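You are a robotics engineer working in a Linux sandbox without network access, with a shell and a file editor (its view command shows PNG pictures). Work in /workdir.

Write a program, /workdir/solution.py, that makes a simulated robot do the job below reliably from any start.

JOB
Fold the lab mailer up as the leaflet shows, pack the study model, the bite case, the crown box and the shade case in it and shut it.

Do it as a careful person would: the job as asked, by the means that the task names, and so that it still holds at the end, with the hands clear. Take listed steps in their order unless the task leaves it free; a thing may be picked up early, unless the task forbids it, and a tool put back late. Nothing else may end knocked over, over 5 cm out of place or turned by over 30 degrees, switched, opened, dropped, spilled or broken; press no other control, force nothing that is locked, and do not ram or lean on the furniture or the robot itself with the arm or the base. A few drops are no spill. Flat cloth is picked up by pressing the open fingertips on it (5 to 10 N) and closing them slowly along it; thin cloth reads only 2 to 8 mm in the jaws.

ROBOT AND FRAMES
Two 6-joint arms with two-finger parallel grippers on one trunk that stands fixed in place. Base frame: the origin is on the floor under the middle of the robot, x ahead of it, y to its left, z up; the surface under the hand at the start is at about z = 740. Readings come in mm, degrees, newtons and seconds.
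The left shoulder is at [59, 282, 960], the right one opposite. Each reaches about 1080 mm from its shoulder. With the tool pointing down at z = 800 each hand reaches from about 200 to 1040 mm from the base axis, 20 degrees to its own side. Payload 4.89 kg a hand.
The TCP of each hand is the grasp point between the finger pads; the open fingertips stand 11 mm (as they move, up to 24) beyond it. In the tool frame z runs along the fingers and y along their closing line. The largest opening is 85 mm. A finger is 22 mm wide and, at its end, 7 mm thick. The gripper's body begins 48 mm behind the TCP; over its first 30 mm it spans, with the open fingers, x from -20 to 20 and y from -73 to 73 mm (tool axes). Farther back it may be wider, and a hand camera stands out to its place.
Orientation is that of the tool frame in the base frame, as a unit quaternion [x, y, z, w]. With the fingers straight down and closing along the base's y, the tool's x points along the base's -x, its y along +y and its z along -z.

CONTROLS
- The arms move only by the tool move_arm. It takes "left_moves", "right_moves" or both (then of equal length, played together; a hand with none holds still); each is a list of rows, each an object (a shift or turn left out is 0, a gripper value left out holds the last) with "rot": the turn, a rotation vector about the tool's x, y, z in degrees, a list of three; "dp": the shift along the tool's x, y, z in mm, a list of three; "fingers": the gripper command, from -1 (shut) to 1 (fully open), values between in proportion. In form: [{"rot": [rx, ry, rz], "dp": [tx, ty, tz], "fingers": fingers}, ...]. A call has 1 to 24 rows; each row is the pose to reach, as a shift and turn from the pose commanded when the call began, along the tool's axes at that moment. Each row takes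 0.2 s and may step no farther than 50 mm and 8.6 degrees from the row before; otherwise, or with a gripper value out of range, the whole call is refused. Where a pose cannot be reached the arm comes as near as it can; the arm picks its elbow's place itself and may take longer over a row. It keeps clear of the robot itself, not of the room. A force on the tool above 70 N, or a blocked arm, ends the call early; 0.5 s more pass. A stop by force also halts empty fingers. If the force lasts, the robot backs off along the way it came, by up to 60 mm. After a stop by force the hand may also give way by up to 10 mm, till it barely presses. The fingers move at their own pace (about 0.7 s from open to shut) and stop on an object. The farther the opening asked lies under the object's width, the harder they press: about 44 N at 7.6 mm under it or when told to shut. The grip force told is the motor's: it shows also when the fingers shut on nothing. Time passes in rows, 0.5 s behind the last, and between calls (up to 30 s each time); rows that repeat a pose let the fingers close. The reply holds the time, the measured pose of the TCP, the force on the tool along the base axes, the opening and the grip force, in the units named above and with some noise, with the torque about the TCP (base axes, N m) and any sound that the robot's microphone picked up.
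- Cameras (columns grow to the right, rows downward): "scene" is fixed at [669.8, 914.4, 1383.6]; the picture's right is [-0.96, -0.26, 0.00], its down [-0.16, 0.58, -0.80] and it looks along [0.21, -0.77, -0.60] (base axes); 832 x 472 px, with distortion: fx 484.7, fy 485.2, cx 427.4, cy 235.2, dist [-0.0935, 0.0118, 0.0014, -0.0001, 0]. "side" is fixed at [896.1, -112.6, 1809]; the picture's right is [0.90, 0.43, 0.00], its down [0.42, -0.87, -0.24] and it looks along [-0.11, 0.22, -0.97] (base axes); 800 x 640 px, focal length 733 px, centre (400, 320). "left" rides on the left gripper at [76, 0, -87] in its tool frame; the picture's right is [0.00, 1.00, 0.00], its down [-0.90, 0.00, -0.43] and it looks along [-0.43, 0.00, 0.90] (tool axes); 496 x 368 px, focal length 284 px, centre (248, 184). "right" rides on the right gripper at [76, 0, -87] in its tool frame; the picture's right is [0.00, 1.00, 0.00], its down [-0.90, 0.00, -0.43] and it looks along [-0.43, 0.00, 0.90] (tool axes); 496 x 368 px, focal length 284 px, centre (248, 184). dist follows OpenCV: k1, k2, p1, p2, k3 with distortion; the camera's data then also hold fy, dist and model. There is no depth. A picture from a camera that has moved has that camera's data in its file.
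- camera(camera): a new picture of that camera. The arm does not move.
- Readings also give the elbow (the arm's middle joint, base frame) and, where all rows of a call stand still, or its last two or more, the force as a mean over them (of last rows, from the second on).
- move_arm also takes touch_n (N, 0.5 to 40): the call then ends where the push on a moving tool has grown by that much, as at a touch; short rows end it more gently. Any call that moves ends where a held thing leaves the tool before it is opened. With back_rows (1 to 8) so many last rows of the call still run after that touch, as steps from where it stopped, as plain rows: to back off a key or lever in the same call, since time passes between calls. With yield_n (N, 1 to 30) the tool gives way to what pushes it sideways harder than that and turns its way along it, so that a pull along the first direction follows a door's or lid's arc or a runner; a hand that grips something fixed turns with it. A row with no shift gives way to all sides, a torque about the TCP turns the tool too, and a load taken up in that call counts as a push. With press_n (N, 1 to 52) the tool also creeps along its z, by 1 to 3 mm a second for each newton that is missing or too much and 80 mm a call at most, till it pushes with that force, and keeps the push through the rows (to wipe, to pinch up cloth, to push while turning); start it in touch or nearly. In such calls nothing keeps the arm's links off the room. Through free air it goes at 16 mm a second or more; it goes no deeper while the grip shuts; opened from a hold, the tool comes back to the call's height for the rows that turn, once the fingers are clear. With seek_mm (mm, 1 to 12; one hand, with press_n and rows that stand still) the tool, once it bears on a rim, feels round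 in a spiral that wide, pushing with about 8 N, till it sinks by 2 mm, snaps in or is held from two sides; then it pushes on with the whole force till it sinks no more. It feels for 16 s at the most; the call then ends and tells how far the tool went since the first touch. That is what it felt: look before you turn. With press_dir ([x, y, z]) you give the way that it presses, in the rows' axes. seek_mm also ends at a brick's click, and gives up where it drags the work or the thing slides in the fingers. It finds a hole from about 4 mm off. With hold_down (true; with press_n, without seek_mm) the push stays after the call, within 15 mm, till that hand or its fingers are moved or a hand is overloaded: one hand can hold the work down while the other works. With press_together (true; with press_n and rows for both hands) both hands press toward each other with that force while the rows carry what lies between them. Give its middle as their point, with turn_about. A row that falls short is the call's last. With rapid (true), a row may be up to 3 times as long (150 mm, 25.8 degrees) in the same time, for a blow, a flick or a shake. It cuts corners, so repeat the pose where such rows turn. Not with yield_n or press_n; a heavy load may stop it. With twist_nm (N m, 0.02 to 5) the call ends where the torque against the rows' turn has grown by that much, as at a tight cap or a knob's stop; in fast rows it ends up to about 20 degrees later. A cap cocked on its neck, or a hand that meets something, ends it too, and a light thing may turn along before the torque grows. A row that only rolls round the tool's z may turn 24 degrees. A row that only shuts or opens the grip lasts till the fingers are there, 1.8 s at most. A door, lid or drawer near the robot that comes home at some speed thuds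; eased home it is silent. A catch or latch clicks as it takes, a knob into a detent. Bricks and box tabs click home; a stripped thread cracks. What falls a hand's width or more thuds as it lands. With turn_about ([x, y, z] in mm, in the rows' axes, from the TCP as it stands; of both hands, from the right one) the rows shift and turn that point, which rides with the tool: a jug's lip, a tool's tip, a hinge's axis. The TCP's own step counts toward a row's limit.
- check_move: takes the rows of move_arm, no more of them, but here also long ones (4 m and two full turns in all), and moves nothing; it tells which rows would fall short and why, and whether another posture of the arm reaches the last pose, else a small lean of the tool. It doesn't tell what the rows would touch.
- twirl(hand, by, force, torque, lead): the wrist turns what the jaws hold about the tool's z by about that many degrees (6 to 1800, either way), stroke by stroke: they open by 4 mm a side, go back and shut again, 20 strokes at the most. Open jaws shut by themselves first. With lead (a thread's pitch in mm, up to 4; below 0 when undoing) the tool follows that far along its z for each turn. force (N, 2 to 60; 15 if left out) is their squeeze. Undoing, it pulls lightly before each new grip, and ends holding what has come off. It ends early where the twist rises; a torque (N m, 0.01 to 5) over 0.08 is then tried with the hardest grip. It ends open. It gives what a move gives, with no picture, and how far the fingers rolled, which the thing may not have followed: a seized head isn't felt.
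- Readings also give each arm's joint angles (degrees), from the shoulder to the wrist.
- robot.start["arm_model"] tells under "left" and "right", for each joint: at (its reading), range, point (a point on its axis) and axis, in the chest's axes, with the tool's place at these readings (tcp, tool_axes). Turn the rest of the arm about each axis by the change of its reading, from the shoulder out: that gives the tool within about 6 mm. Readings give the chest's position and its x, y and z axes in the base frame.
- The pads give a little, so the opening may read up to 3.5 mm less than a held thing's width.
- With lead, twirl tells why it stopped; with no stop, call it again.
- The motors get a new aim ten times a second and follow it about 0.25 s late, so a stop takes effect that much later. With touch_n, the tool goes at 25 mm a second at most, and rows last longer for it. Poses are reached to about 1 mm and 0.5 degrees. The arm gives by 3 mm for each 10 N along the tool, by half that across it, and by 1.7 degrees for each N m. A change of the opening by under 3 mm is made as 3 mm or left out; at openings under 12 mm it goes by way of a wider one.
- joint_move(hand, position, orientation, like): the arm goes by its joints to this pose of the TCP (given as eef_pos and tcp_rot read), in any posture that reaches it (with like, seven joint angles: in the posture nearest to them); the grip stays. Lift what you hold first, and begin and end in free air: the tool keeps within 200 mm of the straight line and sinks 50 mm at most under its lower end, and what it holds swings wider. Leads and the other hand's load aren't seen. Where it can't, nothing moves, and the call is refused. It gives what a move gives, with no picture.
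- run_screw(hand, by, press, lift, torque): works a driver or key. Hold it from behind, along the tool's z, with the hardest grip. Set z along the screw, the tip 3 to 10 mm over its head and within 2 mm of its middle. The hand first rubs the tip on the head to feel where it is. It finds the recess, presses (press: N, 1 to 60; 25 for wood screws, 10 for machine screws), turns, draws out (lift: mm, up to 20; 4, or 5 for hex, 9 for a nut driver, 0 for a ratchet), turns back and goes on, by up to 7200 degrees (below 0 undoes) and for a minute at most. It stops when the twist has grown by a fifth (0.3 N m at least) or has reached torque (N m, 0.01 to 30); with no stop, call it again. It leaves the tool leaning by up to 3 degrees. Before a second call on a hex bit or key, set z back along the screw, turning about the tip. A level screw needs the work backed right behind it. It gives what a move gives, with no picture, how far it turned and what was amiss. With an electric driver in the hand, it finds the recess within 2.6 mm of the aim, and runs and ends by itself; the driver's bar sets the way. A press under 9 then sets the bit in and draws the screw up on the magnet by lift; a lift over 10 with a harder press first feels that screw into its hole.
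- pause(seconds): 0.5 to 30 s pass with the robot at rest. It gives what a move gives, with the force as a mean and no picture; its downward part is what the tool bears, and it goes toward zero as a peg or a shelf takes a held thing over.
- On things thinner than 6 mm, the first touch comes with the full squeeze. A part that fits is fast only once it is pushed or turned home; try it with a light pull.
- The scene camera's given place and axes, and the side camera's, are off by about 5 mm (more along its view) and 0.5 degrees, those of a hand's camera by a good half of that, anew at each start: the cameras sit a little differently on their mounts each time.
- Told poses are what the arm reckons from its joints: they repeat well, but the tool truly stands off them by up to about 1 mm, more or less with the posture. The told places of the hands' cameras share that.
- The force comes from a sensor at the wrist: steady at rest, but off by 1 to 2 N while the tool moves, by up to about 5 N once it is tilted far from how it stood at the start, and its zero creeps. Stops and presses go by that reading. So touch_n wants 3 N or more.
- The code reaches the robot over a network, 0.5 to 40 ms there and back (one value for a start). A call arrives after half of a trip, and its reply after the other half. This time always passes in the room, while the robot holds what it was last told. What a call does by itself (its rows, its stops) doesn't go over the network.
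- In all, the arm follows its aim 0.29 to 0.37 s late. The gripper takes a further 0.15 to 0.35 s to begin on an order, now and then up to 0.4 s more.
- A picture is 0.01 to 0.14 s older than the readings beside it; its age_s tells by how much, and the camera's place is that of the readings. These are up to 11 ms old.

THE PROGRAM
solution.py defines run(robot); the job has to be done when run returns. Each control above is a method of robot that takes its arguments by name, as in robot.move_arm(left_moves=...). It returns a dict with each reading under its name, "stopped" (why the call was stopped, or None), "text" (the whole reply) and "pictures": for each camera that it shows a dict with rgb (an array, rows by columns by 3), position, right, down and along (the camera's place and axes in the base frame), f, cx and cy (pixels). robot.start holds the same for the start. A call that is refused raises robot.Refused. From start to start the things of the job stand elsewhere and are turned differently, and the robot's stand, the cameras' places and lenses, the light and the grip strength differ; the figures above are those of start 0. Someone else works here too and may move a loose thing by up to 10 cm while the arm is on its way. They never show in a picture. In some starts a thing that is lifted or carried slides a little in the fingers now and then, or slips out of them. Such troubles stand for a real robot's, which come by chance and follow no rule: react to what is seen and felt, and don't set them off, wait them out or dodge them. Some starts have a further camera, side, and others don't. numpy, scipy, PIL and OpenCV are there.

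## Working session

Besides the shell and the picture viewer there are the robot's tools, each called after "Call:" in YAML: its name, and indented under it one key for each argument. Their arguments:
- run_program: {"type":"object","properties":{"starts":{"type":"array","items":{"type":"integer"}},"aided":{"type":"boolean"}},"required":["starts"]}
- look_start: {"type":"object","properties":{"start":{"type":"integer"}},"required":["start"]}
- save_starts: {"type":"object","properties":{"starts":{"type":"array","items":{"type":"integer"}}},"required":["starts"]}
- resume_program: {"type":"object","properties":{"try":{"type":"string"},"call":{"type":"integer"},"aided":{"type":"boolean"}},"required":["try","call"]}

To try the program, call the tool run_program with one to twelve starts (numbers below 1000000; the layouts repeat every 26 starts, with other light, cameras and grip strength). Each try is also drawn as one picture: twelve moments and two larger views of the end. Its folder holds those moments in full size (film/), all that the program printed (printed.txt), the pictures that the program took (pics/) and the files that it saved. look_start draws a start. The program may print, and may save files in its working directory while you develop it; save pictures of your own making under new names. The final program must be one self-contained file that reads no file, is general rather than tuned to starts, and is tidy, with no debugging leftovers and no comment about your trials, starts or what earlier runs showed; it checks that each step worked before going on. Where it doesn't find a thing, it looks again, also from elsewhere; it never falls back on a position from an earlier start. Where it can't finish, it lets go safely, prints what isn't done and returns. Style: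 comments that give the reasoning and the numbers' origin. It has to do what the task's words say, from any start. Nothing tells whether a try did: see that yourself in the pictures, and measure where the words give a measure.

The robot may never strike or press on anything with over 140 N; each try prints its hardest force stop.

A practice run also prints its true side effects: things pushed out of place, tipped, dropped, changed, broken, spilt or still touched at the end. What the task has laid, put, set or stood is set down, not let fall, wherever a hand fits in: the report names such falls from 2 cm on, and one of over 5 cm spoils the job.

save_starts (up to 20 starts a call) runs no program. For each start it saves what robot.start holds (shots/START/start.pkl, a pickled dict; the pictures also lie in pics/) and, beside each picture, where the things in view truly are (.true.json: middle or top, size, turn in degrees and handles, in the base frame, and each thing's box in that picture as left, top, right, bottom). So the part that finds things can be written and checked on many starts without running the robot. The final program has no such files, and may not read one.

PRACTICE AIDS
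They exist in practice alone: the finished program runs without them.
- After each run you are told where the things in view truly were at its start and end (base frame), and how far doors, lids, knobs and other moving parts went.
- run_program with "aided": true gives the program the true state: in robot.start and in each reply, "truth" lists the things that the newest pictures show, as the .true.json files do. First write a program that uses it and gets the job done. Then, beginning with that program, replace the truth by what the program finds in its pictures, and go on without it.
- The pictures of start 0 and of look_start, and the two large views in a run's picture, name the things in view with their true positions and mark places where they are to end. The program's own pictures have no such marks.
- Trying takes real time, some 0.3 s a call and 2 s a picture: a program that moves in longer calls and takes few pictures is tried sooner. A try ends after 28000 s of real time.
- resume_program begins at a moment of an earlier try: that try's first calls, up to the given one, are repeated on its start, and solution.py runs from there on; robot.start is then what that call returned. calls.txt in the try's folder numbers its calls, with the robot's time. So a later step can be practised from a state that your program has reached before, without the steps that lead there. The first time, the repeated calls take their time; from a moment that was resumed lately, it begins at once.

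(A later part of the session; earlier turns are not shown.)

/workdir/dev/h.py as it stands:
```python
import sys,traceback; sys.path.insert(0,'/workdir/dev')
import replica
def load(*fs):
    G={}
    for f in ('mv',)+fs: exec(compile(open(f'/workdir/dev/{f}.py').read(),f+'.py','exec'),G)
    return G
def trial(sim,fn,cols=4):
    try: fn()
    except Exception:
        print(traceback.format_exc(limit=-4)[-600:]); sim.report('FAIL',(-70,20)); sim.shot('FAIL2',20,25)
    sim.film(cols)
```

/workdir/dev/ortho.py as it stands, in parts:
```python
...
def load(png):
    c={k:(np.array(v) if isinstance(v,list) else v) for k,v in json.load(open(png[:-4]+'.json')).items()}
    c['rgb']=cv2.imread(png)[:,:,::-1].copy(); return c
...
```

View /workdir/runs/040_start3/film.png

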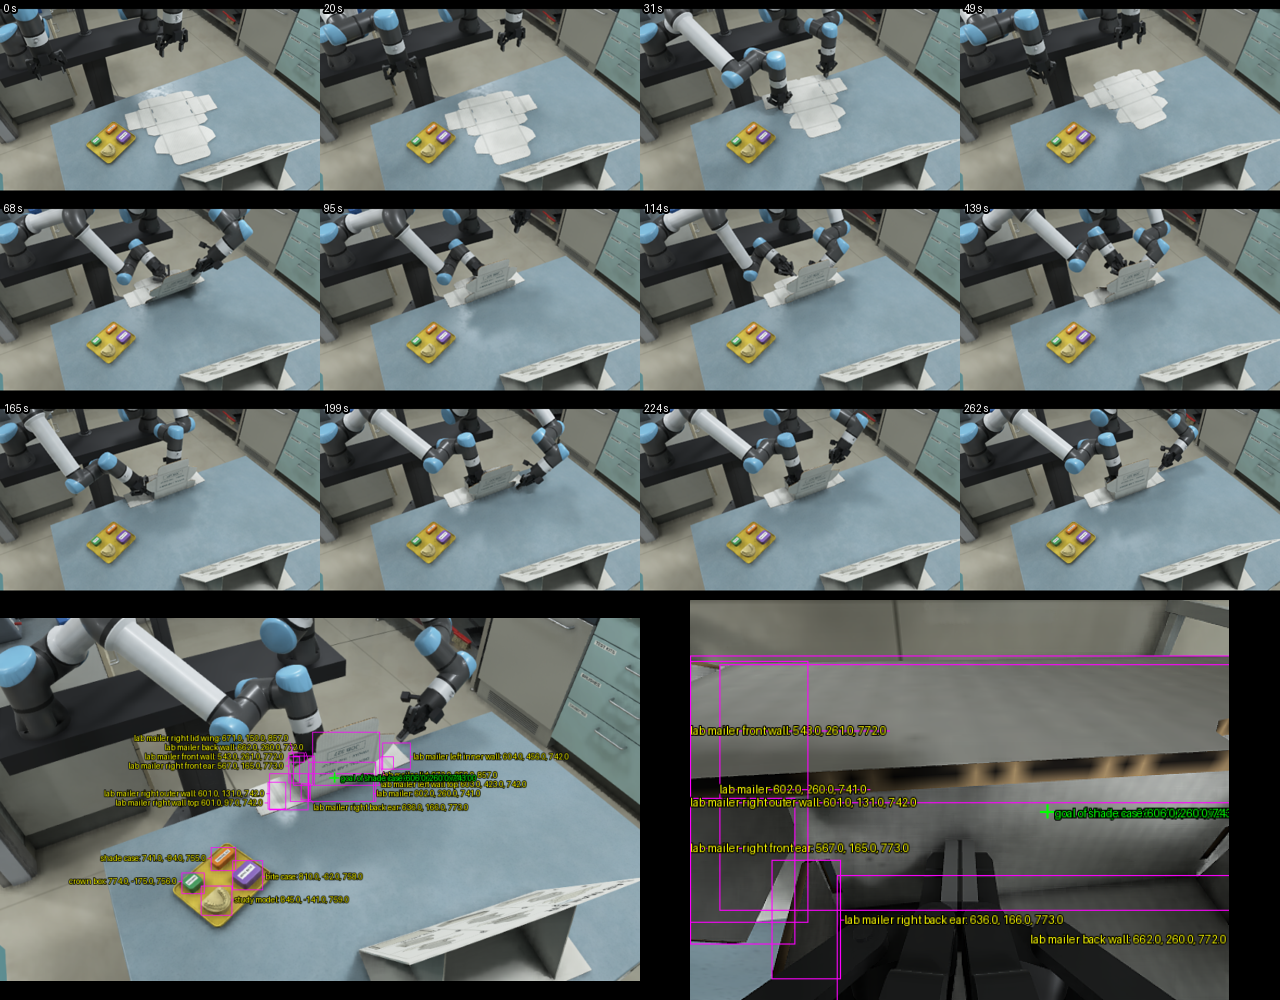

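```bash
cd /workdir; cat dev/lm.py dev/tp.py dev/ortho.py; python - <<'E'
import pickle
L=pickle.load(open('runs/040_start3/log.pkl','rb'))
for i,l in enumerate(L): print(i,l[0],l[1],l[2]['position'],l[2]['along'],[k for k in l[2]])
E
python dev/lm.py 040_start3
```

```text
import pickle,cv2,numpy as np,sys
def mont(run,idx=None,cols=4,k=1):
    L=pickle.load(open(f'/workdir/runs/{run}/log.pkl','rb')); ims=[]
    for i,(t,h,p,tr) in enumerate(L):
        if idx and i not in idx: continue
        im=cv2.resize(p['rgb'][:,:,::-1],(int(496*k),int(368*k)),interpolation=cv2.INTER_CUBIC); cv2.putText(im,f'{i} {t} {h}',(4,16),0,.55,(0,0,255),1); ims.append(im)
    while len(ims)%cols: ims.append(ims[0]*0)
    cv2.imwrite('/workdir/v/a.png',np.vstack([np.hstack(ims[i:i+cols]) for i in range(0,len(ims),cols)]))
if __name__=='__main__': mont(sys.argv[1],*[eval(a) for a in sys.argv[2:]])
from h import *
import json,glob,time
G=load('p1'); globals().update(G)
def truth(i):
    d={}
    for p in glob.glob(f'/workdir/shots/{i}/pics/*.true.json'):
        t=json.load(open(p)); d.update({x['name']:x for x in (t['things'] if isinstance(t,dict) else t)})
    return d
def layout(i):
    d=truth(i); f=lambda n:np.array([*d[n]['centre'][:2],d[n]['yaw']])
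    if 'yellow job tray' not in d: d['yellow job tray']=dict(centre=np.mean([d[n]['centre'] for n in('study model','bite case','crown box','shade case')],0),yaw=d['bite case']['yaw'])
    return f('lab mailer'),f('yellow job tray')
def edge_of(i):
    import ortho
    s=pickle.load(open(f'/workdir/shots/{i}/start.pkl','rb'))
    im=ortho.ortho(s['pictures']['side'],pose([0,0,740],rz(-90)),(-500,400),(520,680),0,1).astype(float)
    b=im[...,2]-im[...,0]; d=np.median(b[:-4]-b[4:],1); return 680-d.argmax()-2
if __name__=='__main__':
  for i in range(26):
    b,tr=layout(i); e=edge_of(i); t=time.time()
    W,c,cost=route(b,np.array([e+45,260,-90.]),e,tr)
    print(i,e,'%.0f'%cost,' '.join(str(w.round().astype(int)) for w in W),' '.join('/'.join(n[0]+'+-'[s<0] for n,s in k) for k in c),'%.1f'%(time.time()-t))
import sys; sys.path.insert(0,'/workdir/dev')
from lib import *
import json
def project(c,P):
    d=np.asarray(P,float)-c['position']; z=d@c['along']; x=d@c['right']/z; y=d@c['down']/z
    if 'dist' in c:
        k1,k2,p1,p2,k3=c['dist']; r=np.minimum(x*x+y*y,3); k=1+k1*r+k2*r*r+k3*r**3
        x,y=x*k+2*p1*x*y+p2*(r+2*x*x),y*k+p1*(r+2*y*y)+2*p2*x*y
    return np.stack([c['f']*x+c['cx'],c.get('fy',c['f'])*y+c['cy']],-1)
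def load(png):
    c={k:(np.array(v) if isinstance(v,list) else v) for k,v in json.load(open(png[:-4]+'.json')).items()}
    c['rgb']=cv2.imread(png)[:,:,::-1].copy(); return c
def ortho(c,B,xr,yr,z,res):
    X,Y=np.meshgrid(np.arange(xr[0],xr[1],res),np.arange(yr[1],yr[0],-res))
    P=np.stack([X,Y,0*X+z],-1)@B[:3,:3].T+B[:3,3]
    uv=project(c,P).astype('f4')-0.5
    return cv2.remap(c['rgb'],uv[...,0],uv[...,1],cv2.INTER_CUBIC)
if __name__=='__main__':
    ims=[]
    for i in range(26):
        s=pickle.load(open(f'shots/{i}/start.pkl','rb'))
        B=pose([0,0,740],rz(-90))
        im=ortho(s['pictures']['side'],B,(-700,500),(450,1350),0,3).copy()
        for x in range(500,1400,100): cv2.line(im,(0,int((1350-x)/3)),(8,int((1350-x)/3)),(255,0,0),1)
        cv2.line(im,(0,250),(400,250),(255,0,0),1);cv2.line(im,(233,0),(233,300),(255,0,0),1)
        cv2.putText(im,str(i),(10,20),0,0.7,(255,0,0),2)
        ims.append(im[:,:,::-1])
    ims+=[ims[0]*0]*4
    cv2.imwrite('v/a.png',np.vstack([np.hstack(ims[k:k+5]) for k in range(0,30,5)]))
0 first left [ 640.4  231.  1161.1] [ 4.291e-01 -6.000e-04 -9.032e-01] ['position', 'right', 'down', 'along', 'f', 'cx', 'cy', 'age_s', 'rgb']
1 first right [ 642.3 -170.4 1121.1] [ 4.296e-01 -3.000e-04 -9.030e-01] ['position', 'right', 'down', 'along', 'f', 'cx', 'cy', 'age_s', 'rgb']
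2 cal left [ 779.4  357.8 1084.3] [ 0.1489 -0.4071 -0.9012] ['position', 'right', 'down', 'along', 'f', 'cx', 'cy', 'age_s', 'rgb']
3 cal left [ 722.3  106.  1085. ] [ 0.2125  0.3718 -0.9036] ['position', 'right', 'down', 'along', 'f', 'cx', 'cy', 'age_s', 'rgb']
4 cal right [ 780.9  -46.3 1082.8] [ 2.000e-04  4.300e-01 -9.028e-01] ['position', 'right', 'down', 'along', 'f', 'cx', 'cy', 'age_s', 'rgb']
5 cal right [ 648.1   92.8 1083. ] [ 0.3728 -0.2184 -0.9018] ['position', 'right', 'down', 'along', 'f', 'cx', 'cy', 'age_s', 'rgb']
6 moved left [ 561.4  300.2 1122.8] [ 0.4269  0.0028 -0.9043] ['position', 'right', 'down', 'along', 'f', 'cx', 'cy', 'age_s', 'rgb']
7 placed left [ 555.8  261.6 1122.6] [ 0.4316 -0.0032 -0.9021] ['position', 'right', 'down', 'along', 'f', 'cx', 'cy', 'age_s', 'rgb']
8 back left [ 541.   259.5 1145.5] [ 0.3041  0.0018 -0.9527] ['position', 'right', 'down', 'along', 'f', 'cx', 'cy', 'age_s', 'rgb']
9 back left [ 539.6  491.2 1075.1] [ 0.1953 -0.7113 -0.6753] ['position', 'right', 'down', 'along', 'f', 'cx', 'cy', 'age_s', 'rgb']
10 walls left [ 540.2  260.2 1144.8] [ 3.007e-01 -8.000e-04 -9.538e-01] ['position', 'right', 'down', 'along', 'f', 'cx', 'cy', 'age_s', 'rgb']
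11 walls left [ 539.3  492.1 1074.4] [ 0.1923 -0.7135 -0.6737] ['position', 'right', 'down', 'along', 'f', 'cx', 'cy', 'age_s', 'rgb']
12 ears left [ 540.3  259.8 1144.7] [ 0.3038 -0.0021 -0.9527] ['position', 'right', 'down', 'along', 'f', 'cx', 'cy', 'age_s', 'rgb']
13 ears left [ 539.8  490.7 1074.4] [ 0.19   -0.7154 -0.6724] ['position', 'right', 'down', 'along', 'f', 'cx', 'cy', 'age_s', 'rgb']
```

View /workdir/v/a.png

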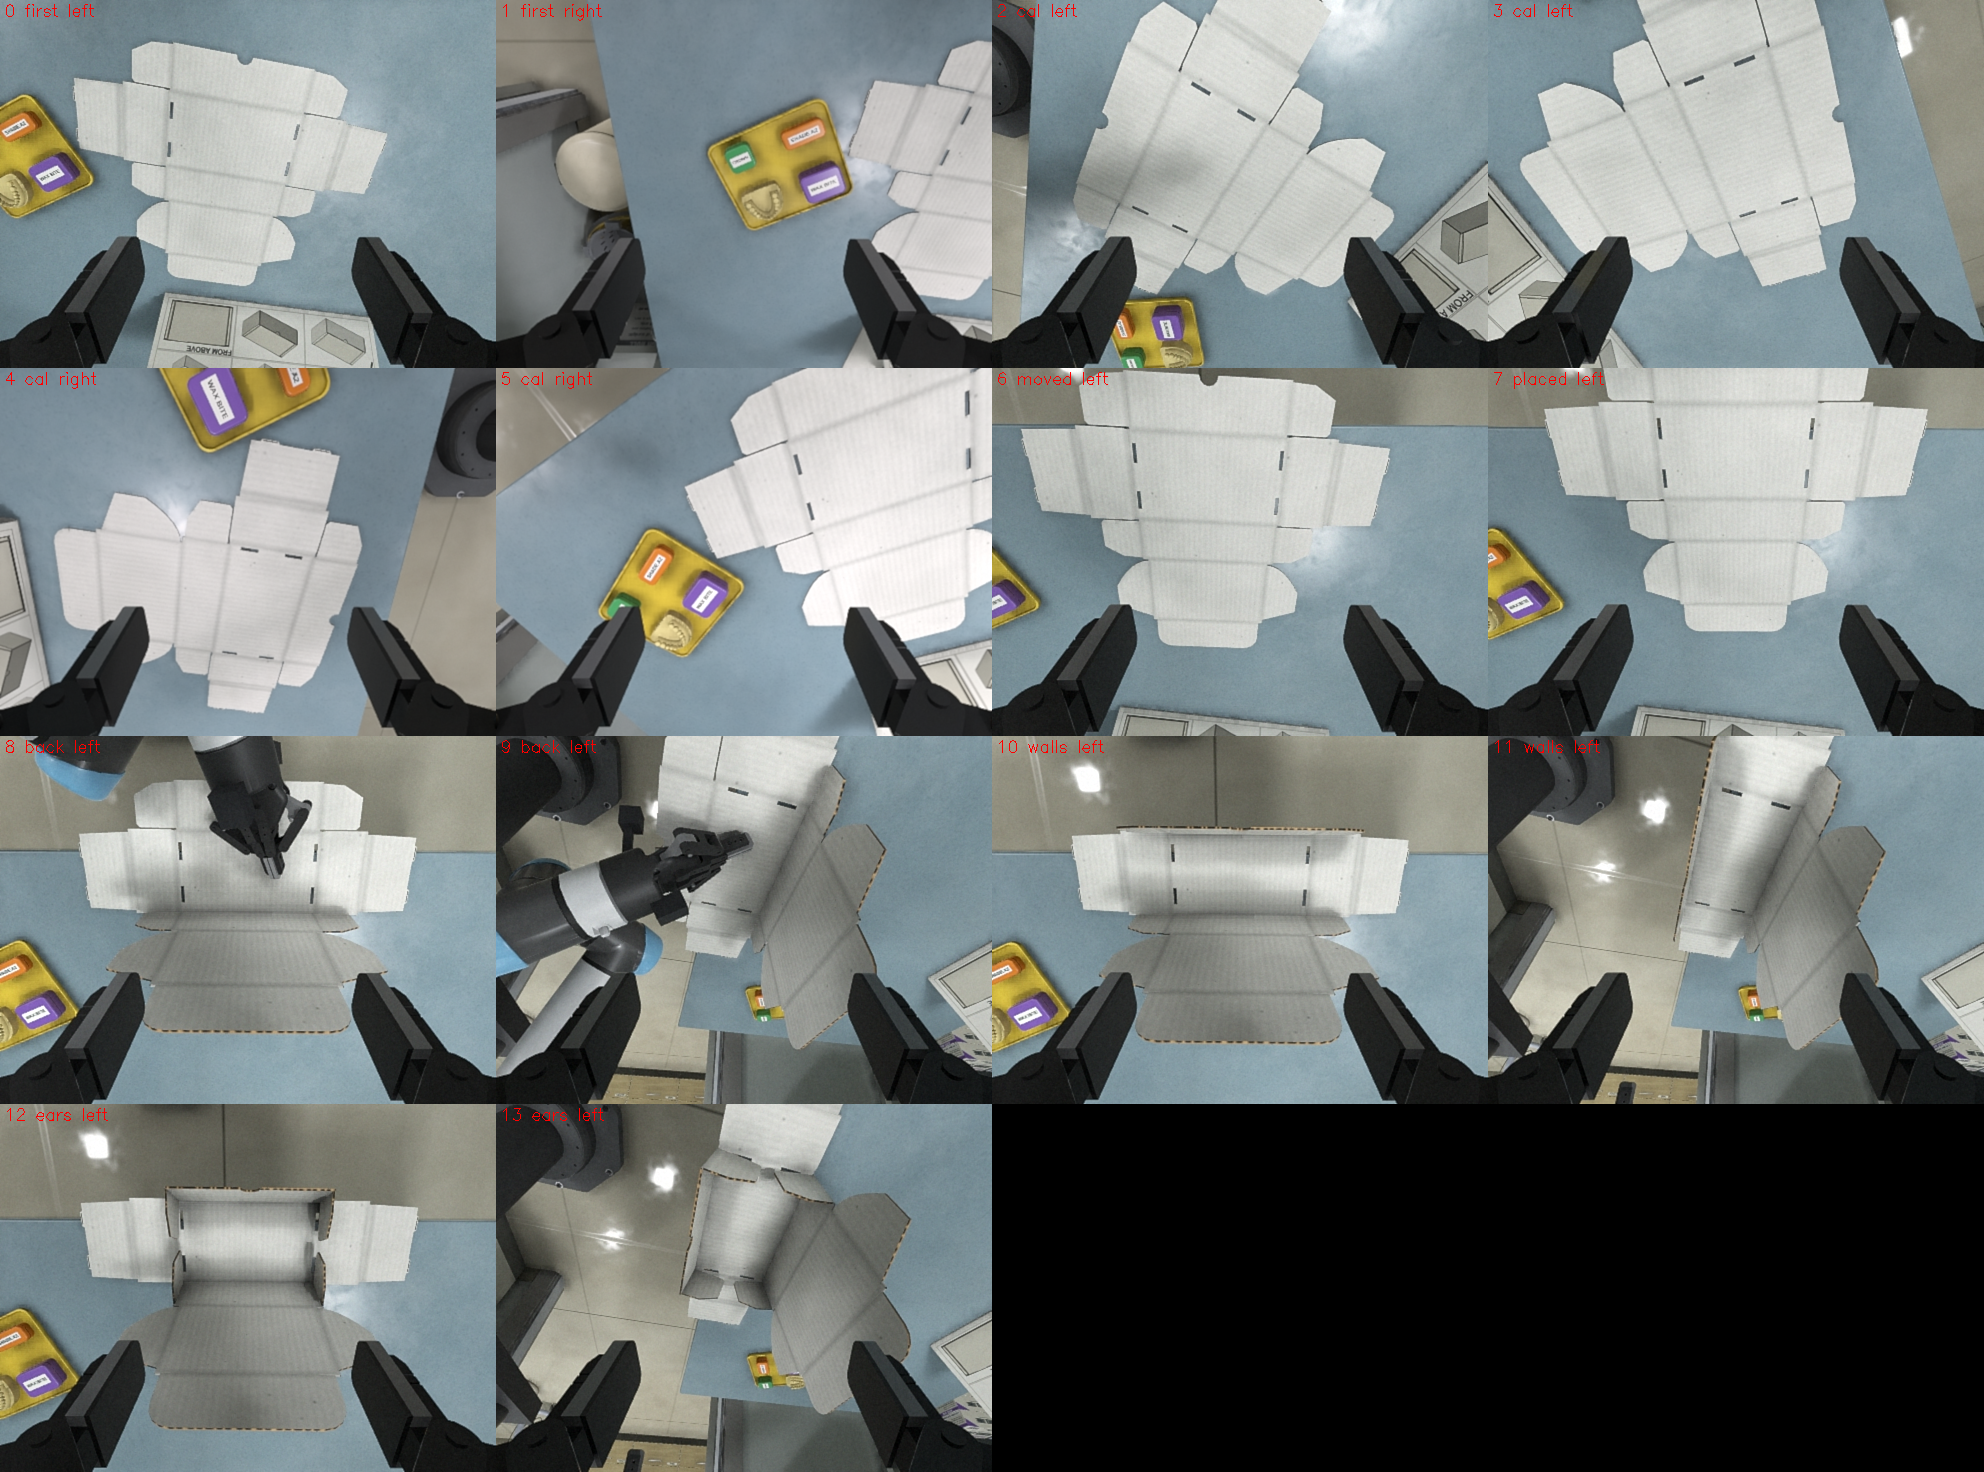

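```bash
cd /workdir; python - <<'E'
import pickle,cv2,numpy as np
ims=[]
for i in range(26):
    s=pickle.load(open(f'shots/{i}/start.pkl','rb'))
    im=cv2.resize(s['pictures']['right']['rgb'][:,:,::-1],(310,230),interpolation=cv2.INTER_AREA); cv2.putText(im,str(i),(4,16),0,.6,(0,0,255),2); ims.append(im)
ims+=[ims[0]*0]*4
cv2.imwrite('v/b.png',np.vstack([np.hstack(ims[k:k+6]) for k in range(0,30,6)]))
for r in('038_start23','039_start23'):
    L=pickle.load(open(f'runs/{r}/log.pkl','rb')); print(r,[(i,l[0],l[1]) for i,l in enumerate(L)])
E
python dev/lm.py 039_start23 None 5 0.8
```

```text
038_start23 [(0, 'box', 'left'), (1, 'tray', 'right'), (2, 'model', 'right'), (3, 'model', 'right'), (4, 'model', 'right'), (5, 'box', 'left'), (6, 'box', 'left')]
039_start23 [(0, 'tray', 'right'), (1, 'above study model', 'right'), (2, 'lifted study model', 'right'), (3, 'over study model', 'right'), (4, 'packed study model', 'right'), (5, 'above bite case', 'right'), (6, 'lifted bite case', 'right'), (7, 'over bite case', 'right'), (8, 'packed bite case', 'right'), (9, 'above shade case', 'right'), (10, 'lifted shade case', 'right'), (11, 'over shade case', 'right'), (12, 'packed shade case', 'right'), (13, 'above crown box', 'right'), (14, 'lifted crown box', 'right'), (15, 'over crown box', 'right'), (16, 'packed crown box', 'right'), (17, 'box', 'left'), (18, 'flaps', 'left'), (19, 'flaps', 'left'), (20, 'shut', 'left'), (21, 'shut', 'left')]
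```

View /workdir/v/b.png

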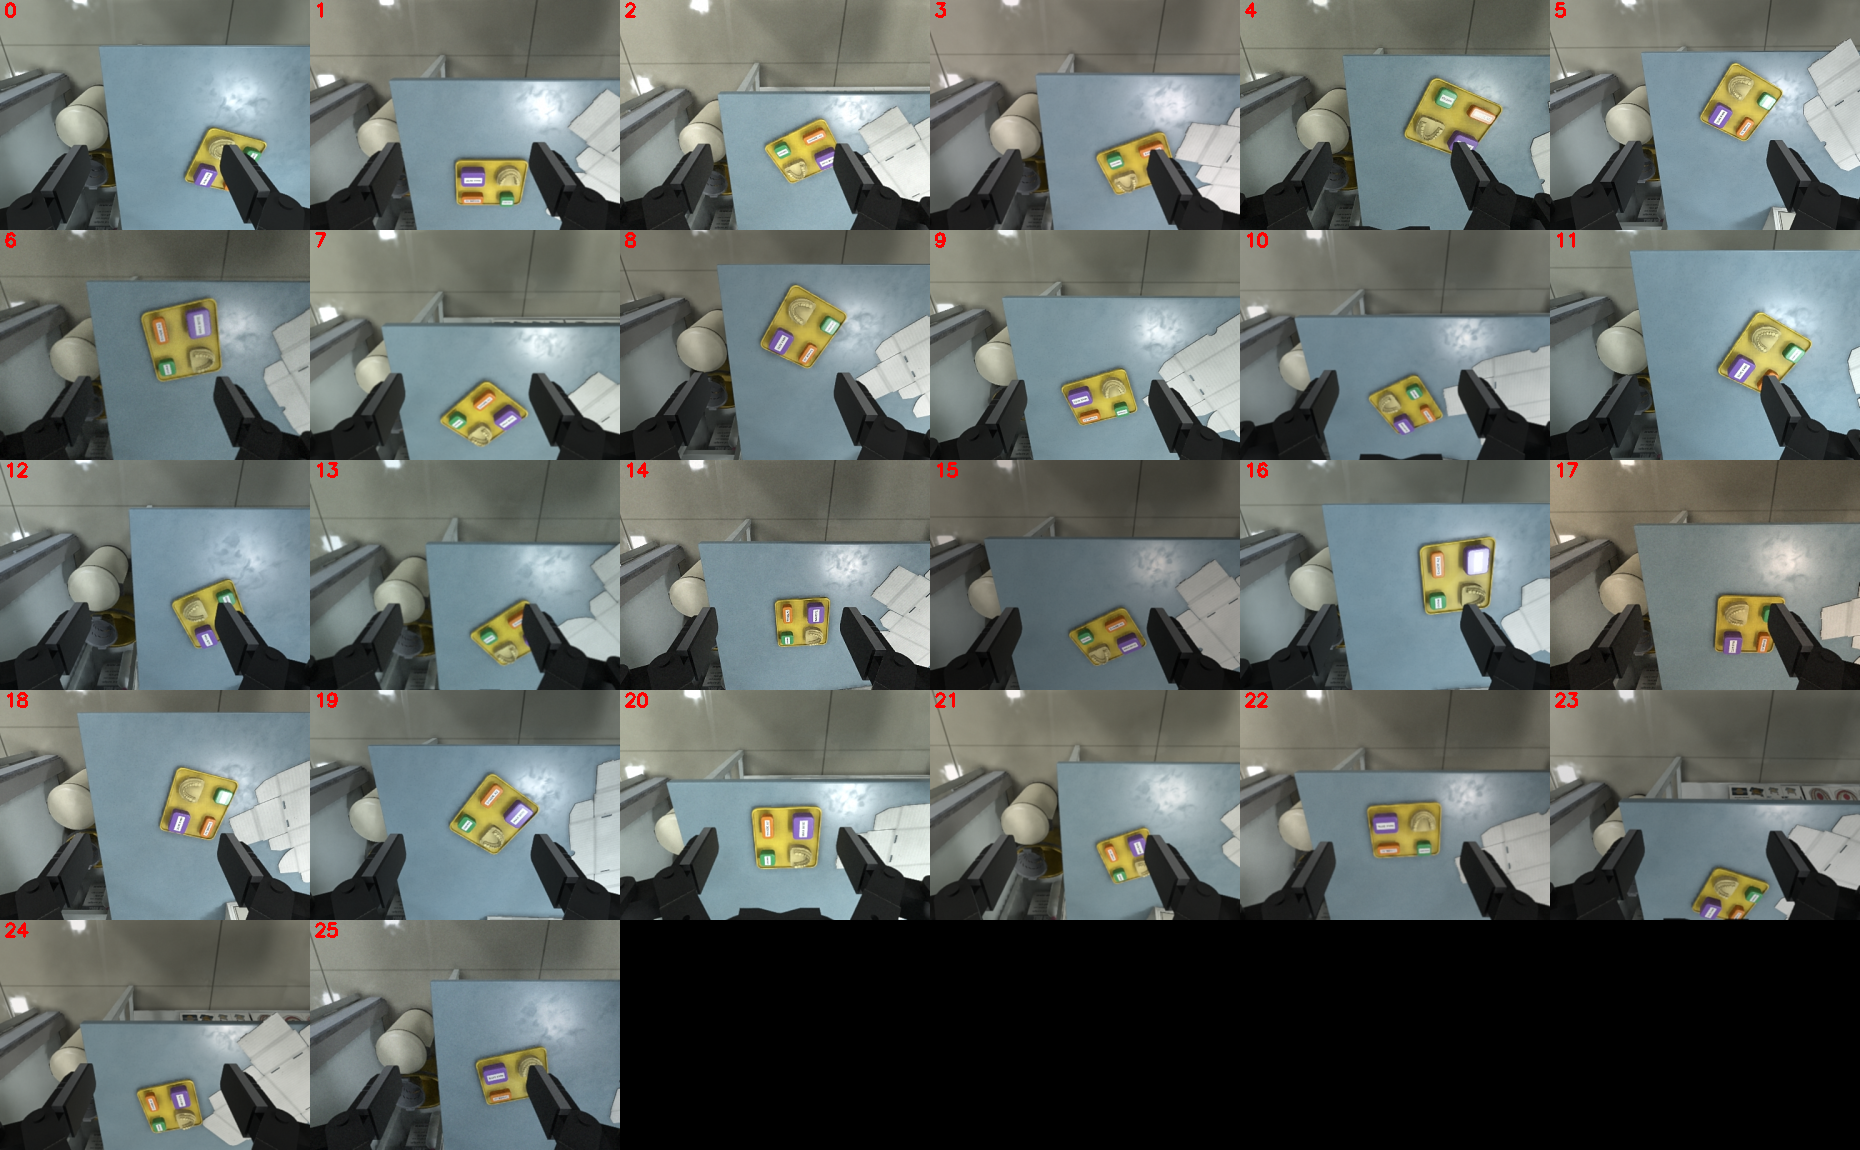

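View /workdir/v/a.png

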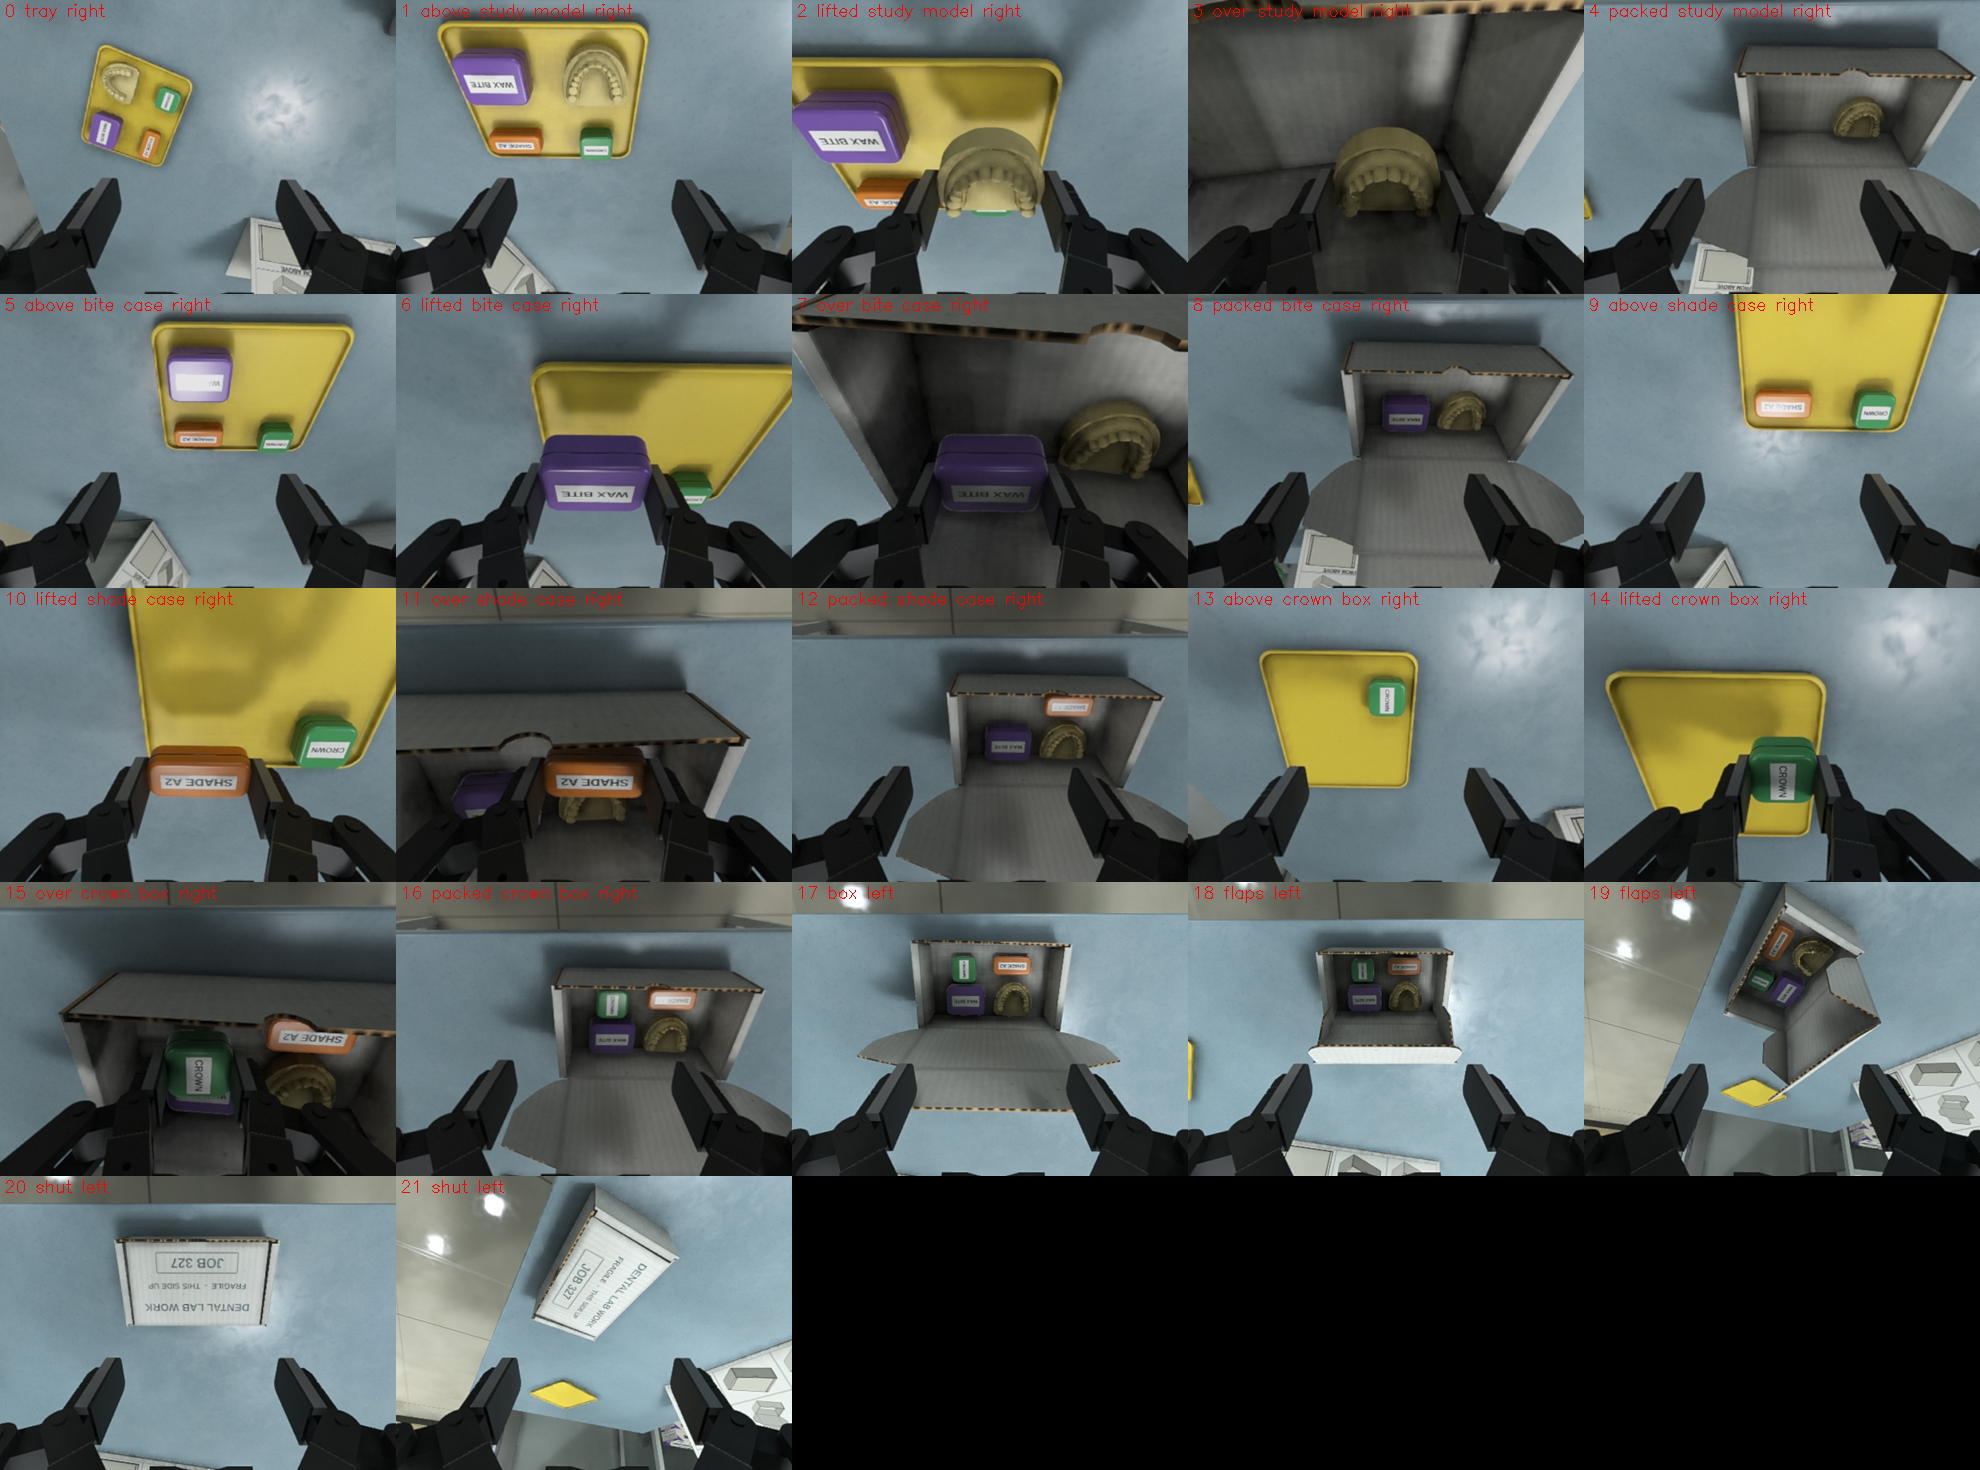

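```bash
cd /workdir; python - <<'E'
import pickle,numpy as np
from scipy.spatial.transform import Rotation as Rot
np.set_printoptions(precision=2,suppress=True,linewidth=200)
for i in range(26):
    s=pickle.load(open(f'shots/{i}/start.pkl','rb')); o=f'{i:2d} '
    for h in('left','right'):
        c=s['pictures'][h]; R=Rot.from_quat(s[h+'_tcp_rot']).as_matrix()
        o+=f"{R.T@(c['position']-np.array(s[h+'_eef_pos']))} {R.T@c['along']} f={c['f']:.0f} {c['rgb'].shape[:2]} {c['cx']},{c['cy']} {'dist' in c} | "
    print(o,np.array(s['chest position']),np.array(s['chest axes'][0]),list(s['pictures']))
E
```

```text
 0 [ 76.7    0.45 -87.4 ] [-0.43  0.    0.9 ] f=284 (368, 496) 248.0,184.0 False | [ 76.73  -0.65 -85.95] [-0.43 -0.    0.9 ] f=284 (368, 496) 248.0,184.0 False |  [ -0.1  -0.  960.1] [ 1. -0.  0.] ['scene', 'right', 'left', 'side']
 1 [ 77.    0.7 -86.9] [-0.43 -0.    0.9 ] f=284 (368, 496) 248.0,184.0 False | [ 77.    -0.75 -86.  ] [-0.43 -0.    0.9 ] f=284 (368, 496) 248.0,184.0 False |  [  0.1   0.3 959.9] [1. 0. 0.] ['scene', 'right', 'left', 'side']
 2 [ 76.8   0.6 -87. ] [-0.43  0.    0.9 ] f=284 (368, 496) 248.0,184.0 False | [ 76.9   -0.48 -86.  ] [-0.43  0.    0.9 ] f=284 (368, 496) 248.0,184.0 False |  [ -0.   -0.1 960.1] [ 1. -0.  0.] ['scene', 'right', 'left', 'side']
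 3 [ 76.8   0.6 -87. ] [-0.43 -0.    0.9 ] f=284 (368, 496) 248.0,184.0 False | [ 76.8  -0.4 -86.1] [-0.43 -0.    0.9 ] f=284 (368, 496) 248.0,184.0 False |  [ -0.    0.  959.8] [ 1. -0.  0.] ['scene', 'right', 'left', 'side']
 4 [ 77.    0.8 -87. ] [-0.43  0.    0.9 ] f=284 (368, 496) 248.0,184.0 False | [ 76.8  -0.8 -86.2] [-0.43  0.    0.9 ] f=284 (368, 496) 248.0,184.0 False |  [ -0.2  -0.  960. ] [ 1. -0.  0.] ['scene', 'right', 'left', 'side']
 5 [ 76.77   0.35 -86.65] [-0.43  0.    0.9 ] f=284 (368, 496) 248.0,184.0 False | [ 76.67  -0.3  -86.25] [-0.43  0.    0.9 ] f=284 (368, 496) 248.0,184.0 False |  [ -0.   -0.1 959.8] [ 1. -0.  0.] ['scene', 'right', 'left', 'side']
 6 [ 76.6   0.7 -87. ] [-0.43 -0.    0.9 ] f=284 (368, 496) 248.0,184.0 False | [ 76.33  -0.6  -86.15] [-0.43 -0.    0.9 ] f=284 (368, 496) 248.0,184.0 False |  [ -0.1  -0.3 959.9] [ 1. -0.  0.] ['scene', 'right', 'left', 'side']
 7 [ 76.9   0.6 -86.9] [-0.43  0.    0.9 ] f=284 (368, 496) 248.0,184.0 False | [ 76.5  -0.7 -85.8] [-0.43  0.    0.9 ] f=284 (368, 496) 248.0,184.0 False |  [  0.1   0.1 959.9] [ 1. -0.  0.] ['scene', 'right', 'left', 'side']
 8 [ 76.77   0.6  -87.25] [-0.43 -0.    0.9 ] f=284 (368, 496) 248.0,184.0 False | [ 76.67  -0.57 -86.05] [-0.43 -0.    0.9 ] f=284 (368, 496) 248.0,184.0 False |  [  0.1   0.1 960. ] [ 1. -0.  0.] ['scene', 'right', 'left', 'side']
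 9 [ 77.1   0.9 -87. ] [-0.43 -0.    0.9 ] f=284 (368, 496) 248.0,184.0 False | [ 76.57  -0.63 -85.85] [-0.43 -0.    0.9 ] f=284 (368, 496) 248.0,184.0 False |  [  0.   -0.  960.2] [ 1. -0.  0.] ['scene', 'right', 'left', 'side']
10 [ 76.9    0.45 -86.9 ] [-0.43  0.    0.9 ] f=284 (368, 496) 248.0,184.0 False | [ 76.9   -0.75 -86.  ] [-0.43  0.    0.9 ] f=284 (368, 496) 248.0,184.0 False |  [ -0.   -0.1 959.8] [ 1. -0.  0.] ['scene', 'right', 'left', 'side']
11 [ 76.6   0.6 -87.2] [-0.43  0.    0.9 ] f=284 (368, 496) 248.0,184.0 False | [ 76.9  -0.5 -85.8] [-0.43  0.    0.9 ] f=284 (368, 496) 248.0,184.0 False |  [ -0.1   0.  960.1] [ 1. -0.  0.] ['scene', 'right', 'left', 'side']
12 [ 76.6    0.45 -87.1 ] [-0.43  0.    0.9 ] f=284 (368, 496) 248.0,184.0 False | [ 77.17  -0.7  -86.05] [-0.43  0.    0.9 ] f=284 (368, 496) 248.0,184.0 False |  [ -0.1  -0.2 960. ] [ 1. -0.  0.] ['scene', 'right', 'left', 'side']
13 [ 76.8    0.35 -87.  ] [-0.43 -0.    0.9 ] f=284 (368, 496) 248.0,184.0 False | [ 76.5  -0.6 -85.9] [-0.43 -0.    0.9 ] f=284 (368, 496) 248.0,184.0 False |  [  0.   -0.1 960.1] [ 1. -0.  0.] ['scene', 'right', 'left', 'side']
14 [ 77.     0.63 -87.1 ] [-0.43  0.    0.9 ] f=284 (368, 496) 248.0,184.0 False | [ 76.87  -0.68 -85.95] [-0.43  0.    0.9 ] f=284 (368, 496) 248.0,184.0 False |  [  0.1  -0.1 960. ] [ 1. -0.  0.] ['scene', 'right', 'left', 'side']
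15 [ 76.8    0.55 -87.  ] [-0.43  0.    0.9 ] f=284 (368, 496) 248.0,184.0 False | [ 76.6   -0.95 -85.9 ] [-0.43  0.    0.9 ] f=284 (368, 496) 248.0,184.0 False |  [  0.3  -0.  960. ] [ 1. -0.  0.] ['scene', 'right', 'left', 'side']
16 [ 76.8   0.7 -87. ] [-0.43 -0.    0.9 ] f=284 (368, 496) 248.0,184.0 False | [ 76.6  -0.8 -85.9] [-0.43 -0.    0.9 ] f=284 (368, 496) 248.0,184.0 False |  [  0.    0.2 960. ] [ 1. -0.  0.] ['scene', 'right', 'left', 'side']
17 [ 76.63   0.6  -87.25] [-0.43 -0.    0.9 ] f=284 (368, 496) 248.0,184.0 False | [ 76.6  -0.5 -85.8] [-0.43 -0.    0.9 ] f=284 (368, 496) 248.0,184.0 False |  [  0.  -0. 960.] [1. 0. 0.] ['scene', 'right', 'left', 'side']
18 [ 76.8    0.15 -87.  ] [-0.43  0.    0.9 ] f=284 (368, 496) 248.0,184.0 False | [ 76.9   -0.65 -86.1 ] [-0.43  0.    0.9 ] f=284 (368, 496) 248.0,184.0 False |  [  0.1   0.  960. ] [ 1. -0.  0.] ['scene', 'right', 'left', 'side']
19 [ 76.6    0.25 -86.8 ] [-0.43 -0.    0.9 ] f=284 (368, 496) 248.0,184.0 False | [ 76.6   -0.61 -86.  ] [-0.43 -0.    0.9 ] f=284 (368, 496) 248.0,184.0 False |  [ -0.   -0.1 959.9] [ 1. -0.  0.] ['scene', 'right', 'left', 'side']
20 [ 76.8   0.7 -87. ] [-0.43 -0.    0.9 ] f=284 (368, 496) 248.0,184.0 False | [ 77.4  -0.6 -85.5] [-0.43  0.    0.9 ] f=284 (368, 496) 248.0,184.0 False |  [  0.1   0.  960. ] [ 1. -0.  0.] ['scene', 'right', 'left', 'side']
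21 [ 76.53   0.3  -86.95] [-0.43  0.    0.9 ] f=284 (368, 496) 248.0,184.0 False | [ 76.73  -0.4  -86.25] [-0.43 -0.    0.9 ] f=284 (368, 496) 248.0,184.0 False |  [ -0.1  -0.1 959.9] [ 1. -0.  0.] ['scene', 'right', 'left', 'side']
22 [ 76.73   0.23 -87.05] [-0.43  0.    0.9 ] f=284 (368, 496) 248.0,184.0 False | [ 76.9   -0.55 -86.1 ] [-0.43  0.    0.9 ] f=284 (368, 496) 248.0,184.0 False |  [ -0.1  -0.1 960. ] [ 1. -0.  0.] ['scene', 'right', 'left', 'side']
23 [ 76.9   0.5 -87.2] [-0.43 -0.    0.9 ] f=284 (368, 496) 248.0,184.0 False | [ 76.5  -0.8 -86.1] [-0.43  0.    0.9 ] f=284 (368, 496) 248.0,184.0 False |  [  0.1   0.1 960.1] [1. 0. 0.] ['scene', 'right', 'left', 'side']
24 [ 76.77   0.4  -87.15] [-0.43 -0.    0.9 ] f=284 (368, 496) 248.0,184.0 False | [ 77.    -0.75 -85.9 ] [-0.43 -0.    0.9 ] f=284 (368, 496) 248.0,184.0 False |  [  0.    0.  959.8] [ 1. -0.  0.] ['scene', 'right', 'left', 'side']
25 [ 76.7   0.4 -87. ] [-0.43 -0.    0.9 ] f=284 (368, 496) 248.0,184.0 False | [ 77.   -0.5 -85.9] [-0.43 -0.    0.9 ] f=284 (368, 496) 248.0,184.0 False |  [  0.   -0.  960.1] [ 1. -0.  0.] ['scene', 'right', 'left', 'side']
```

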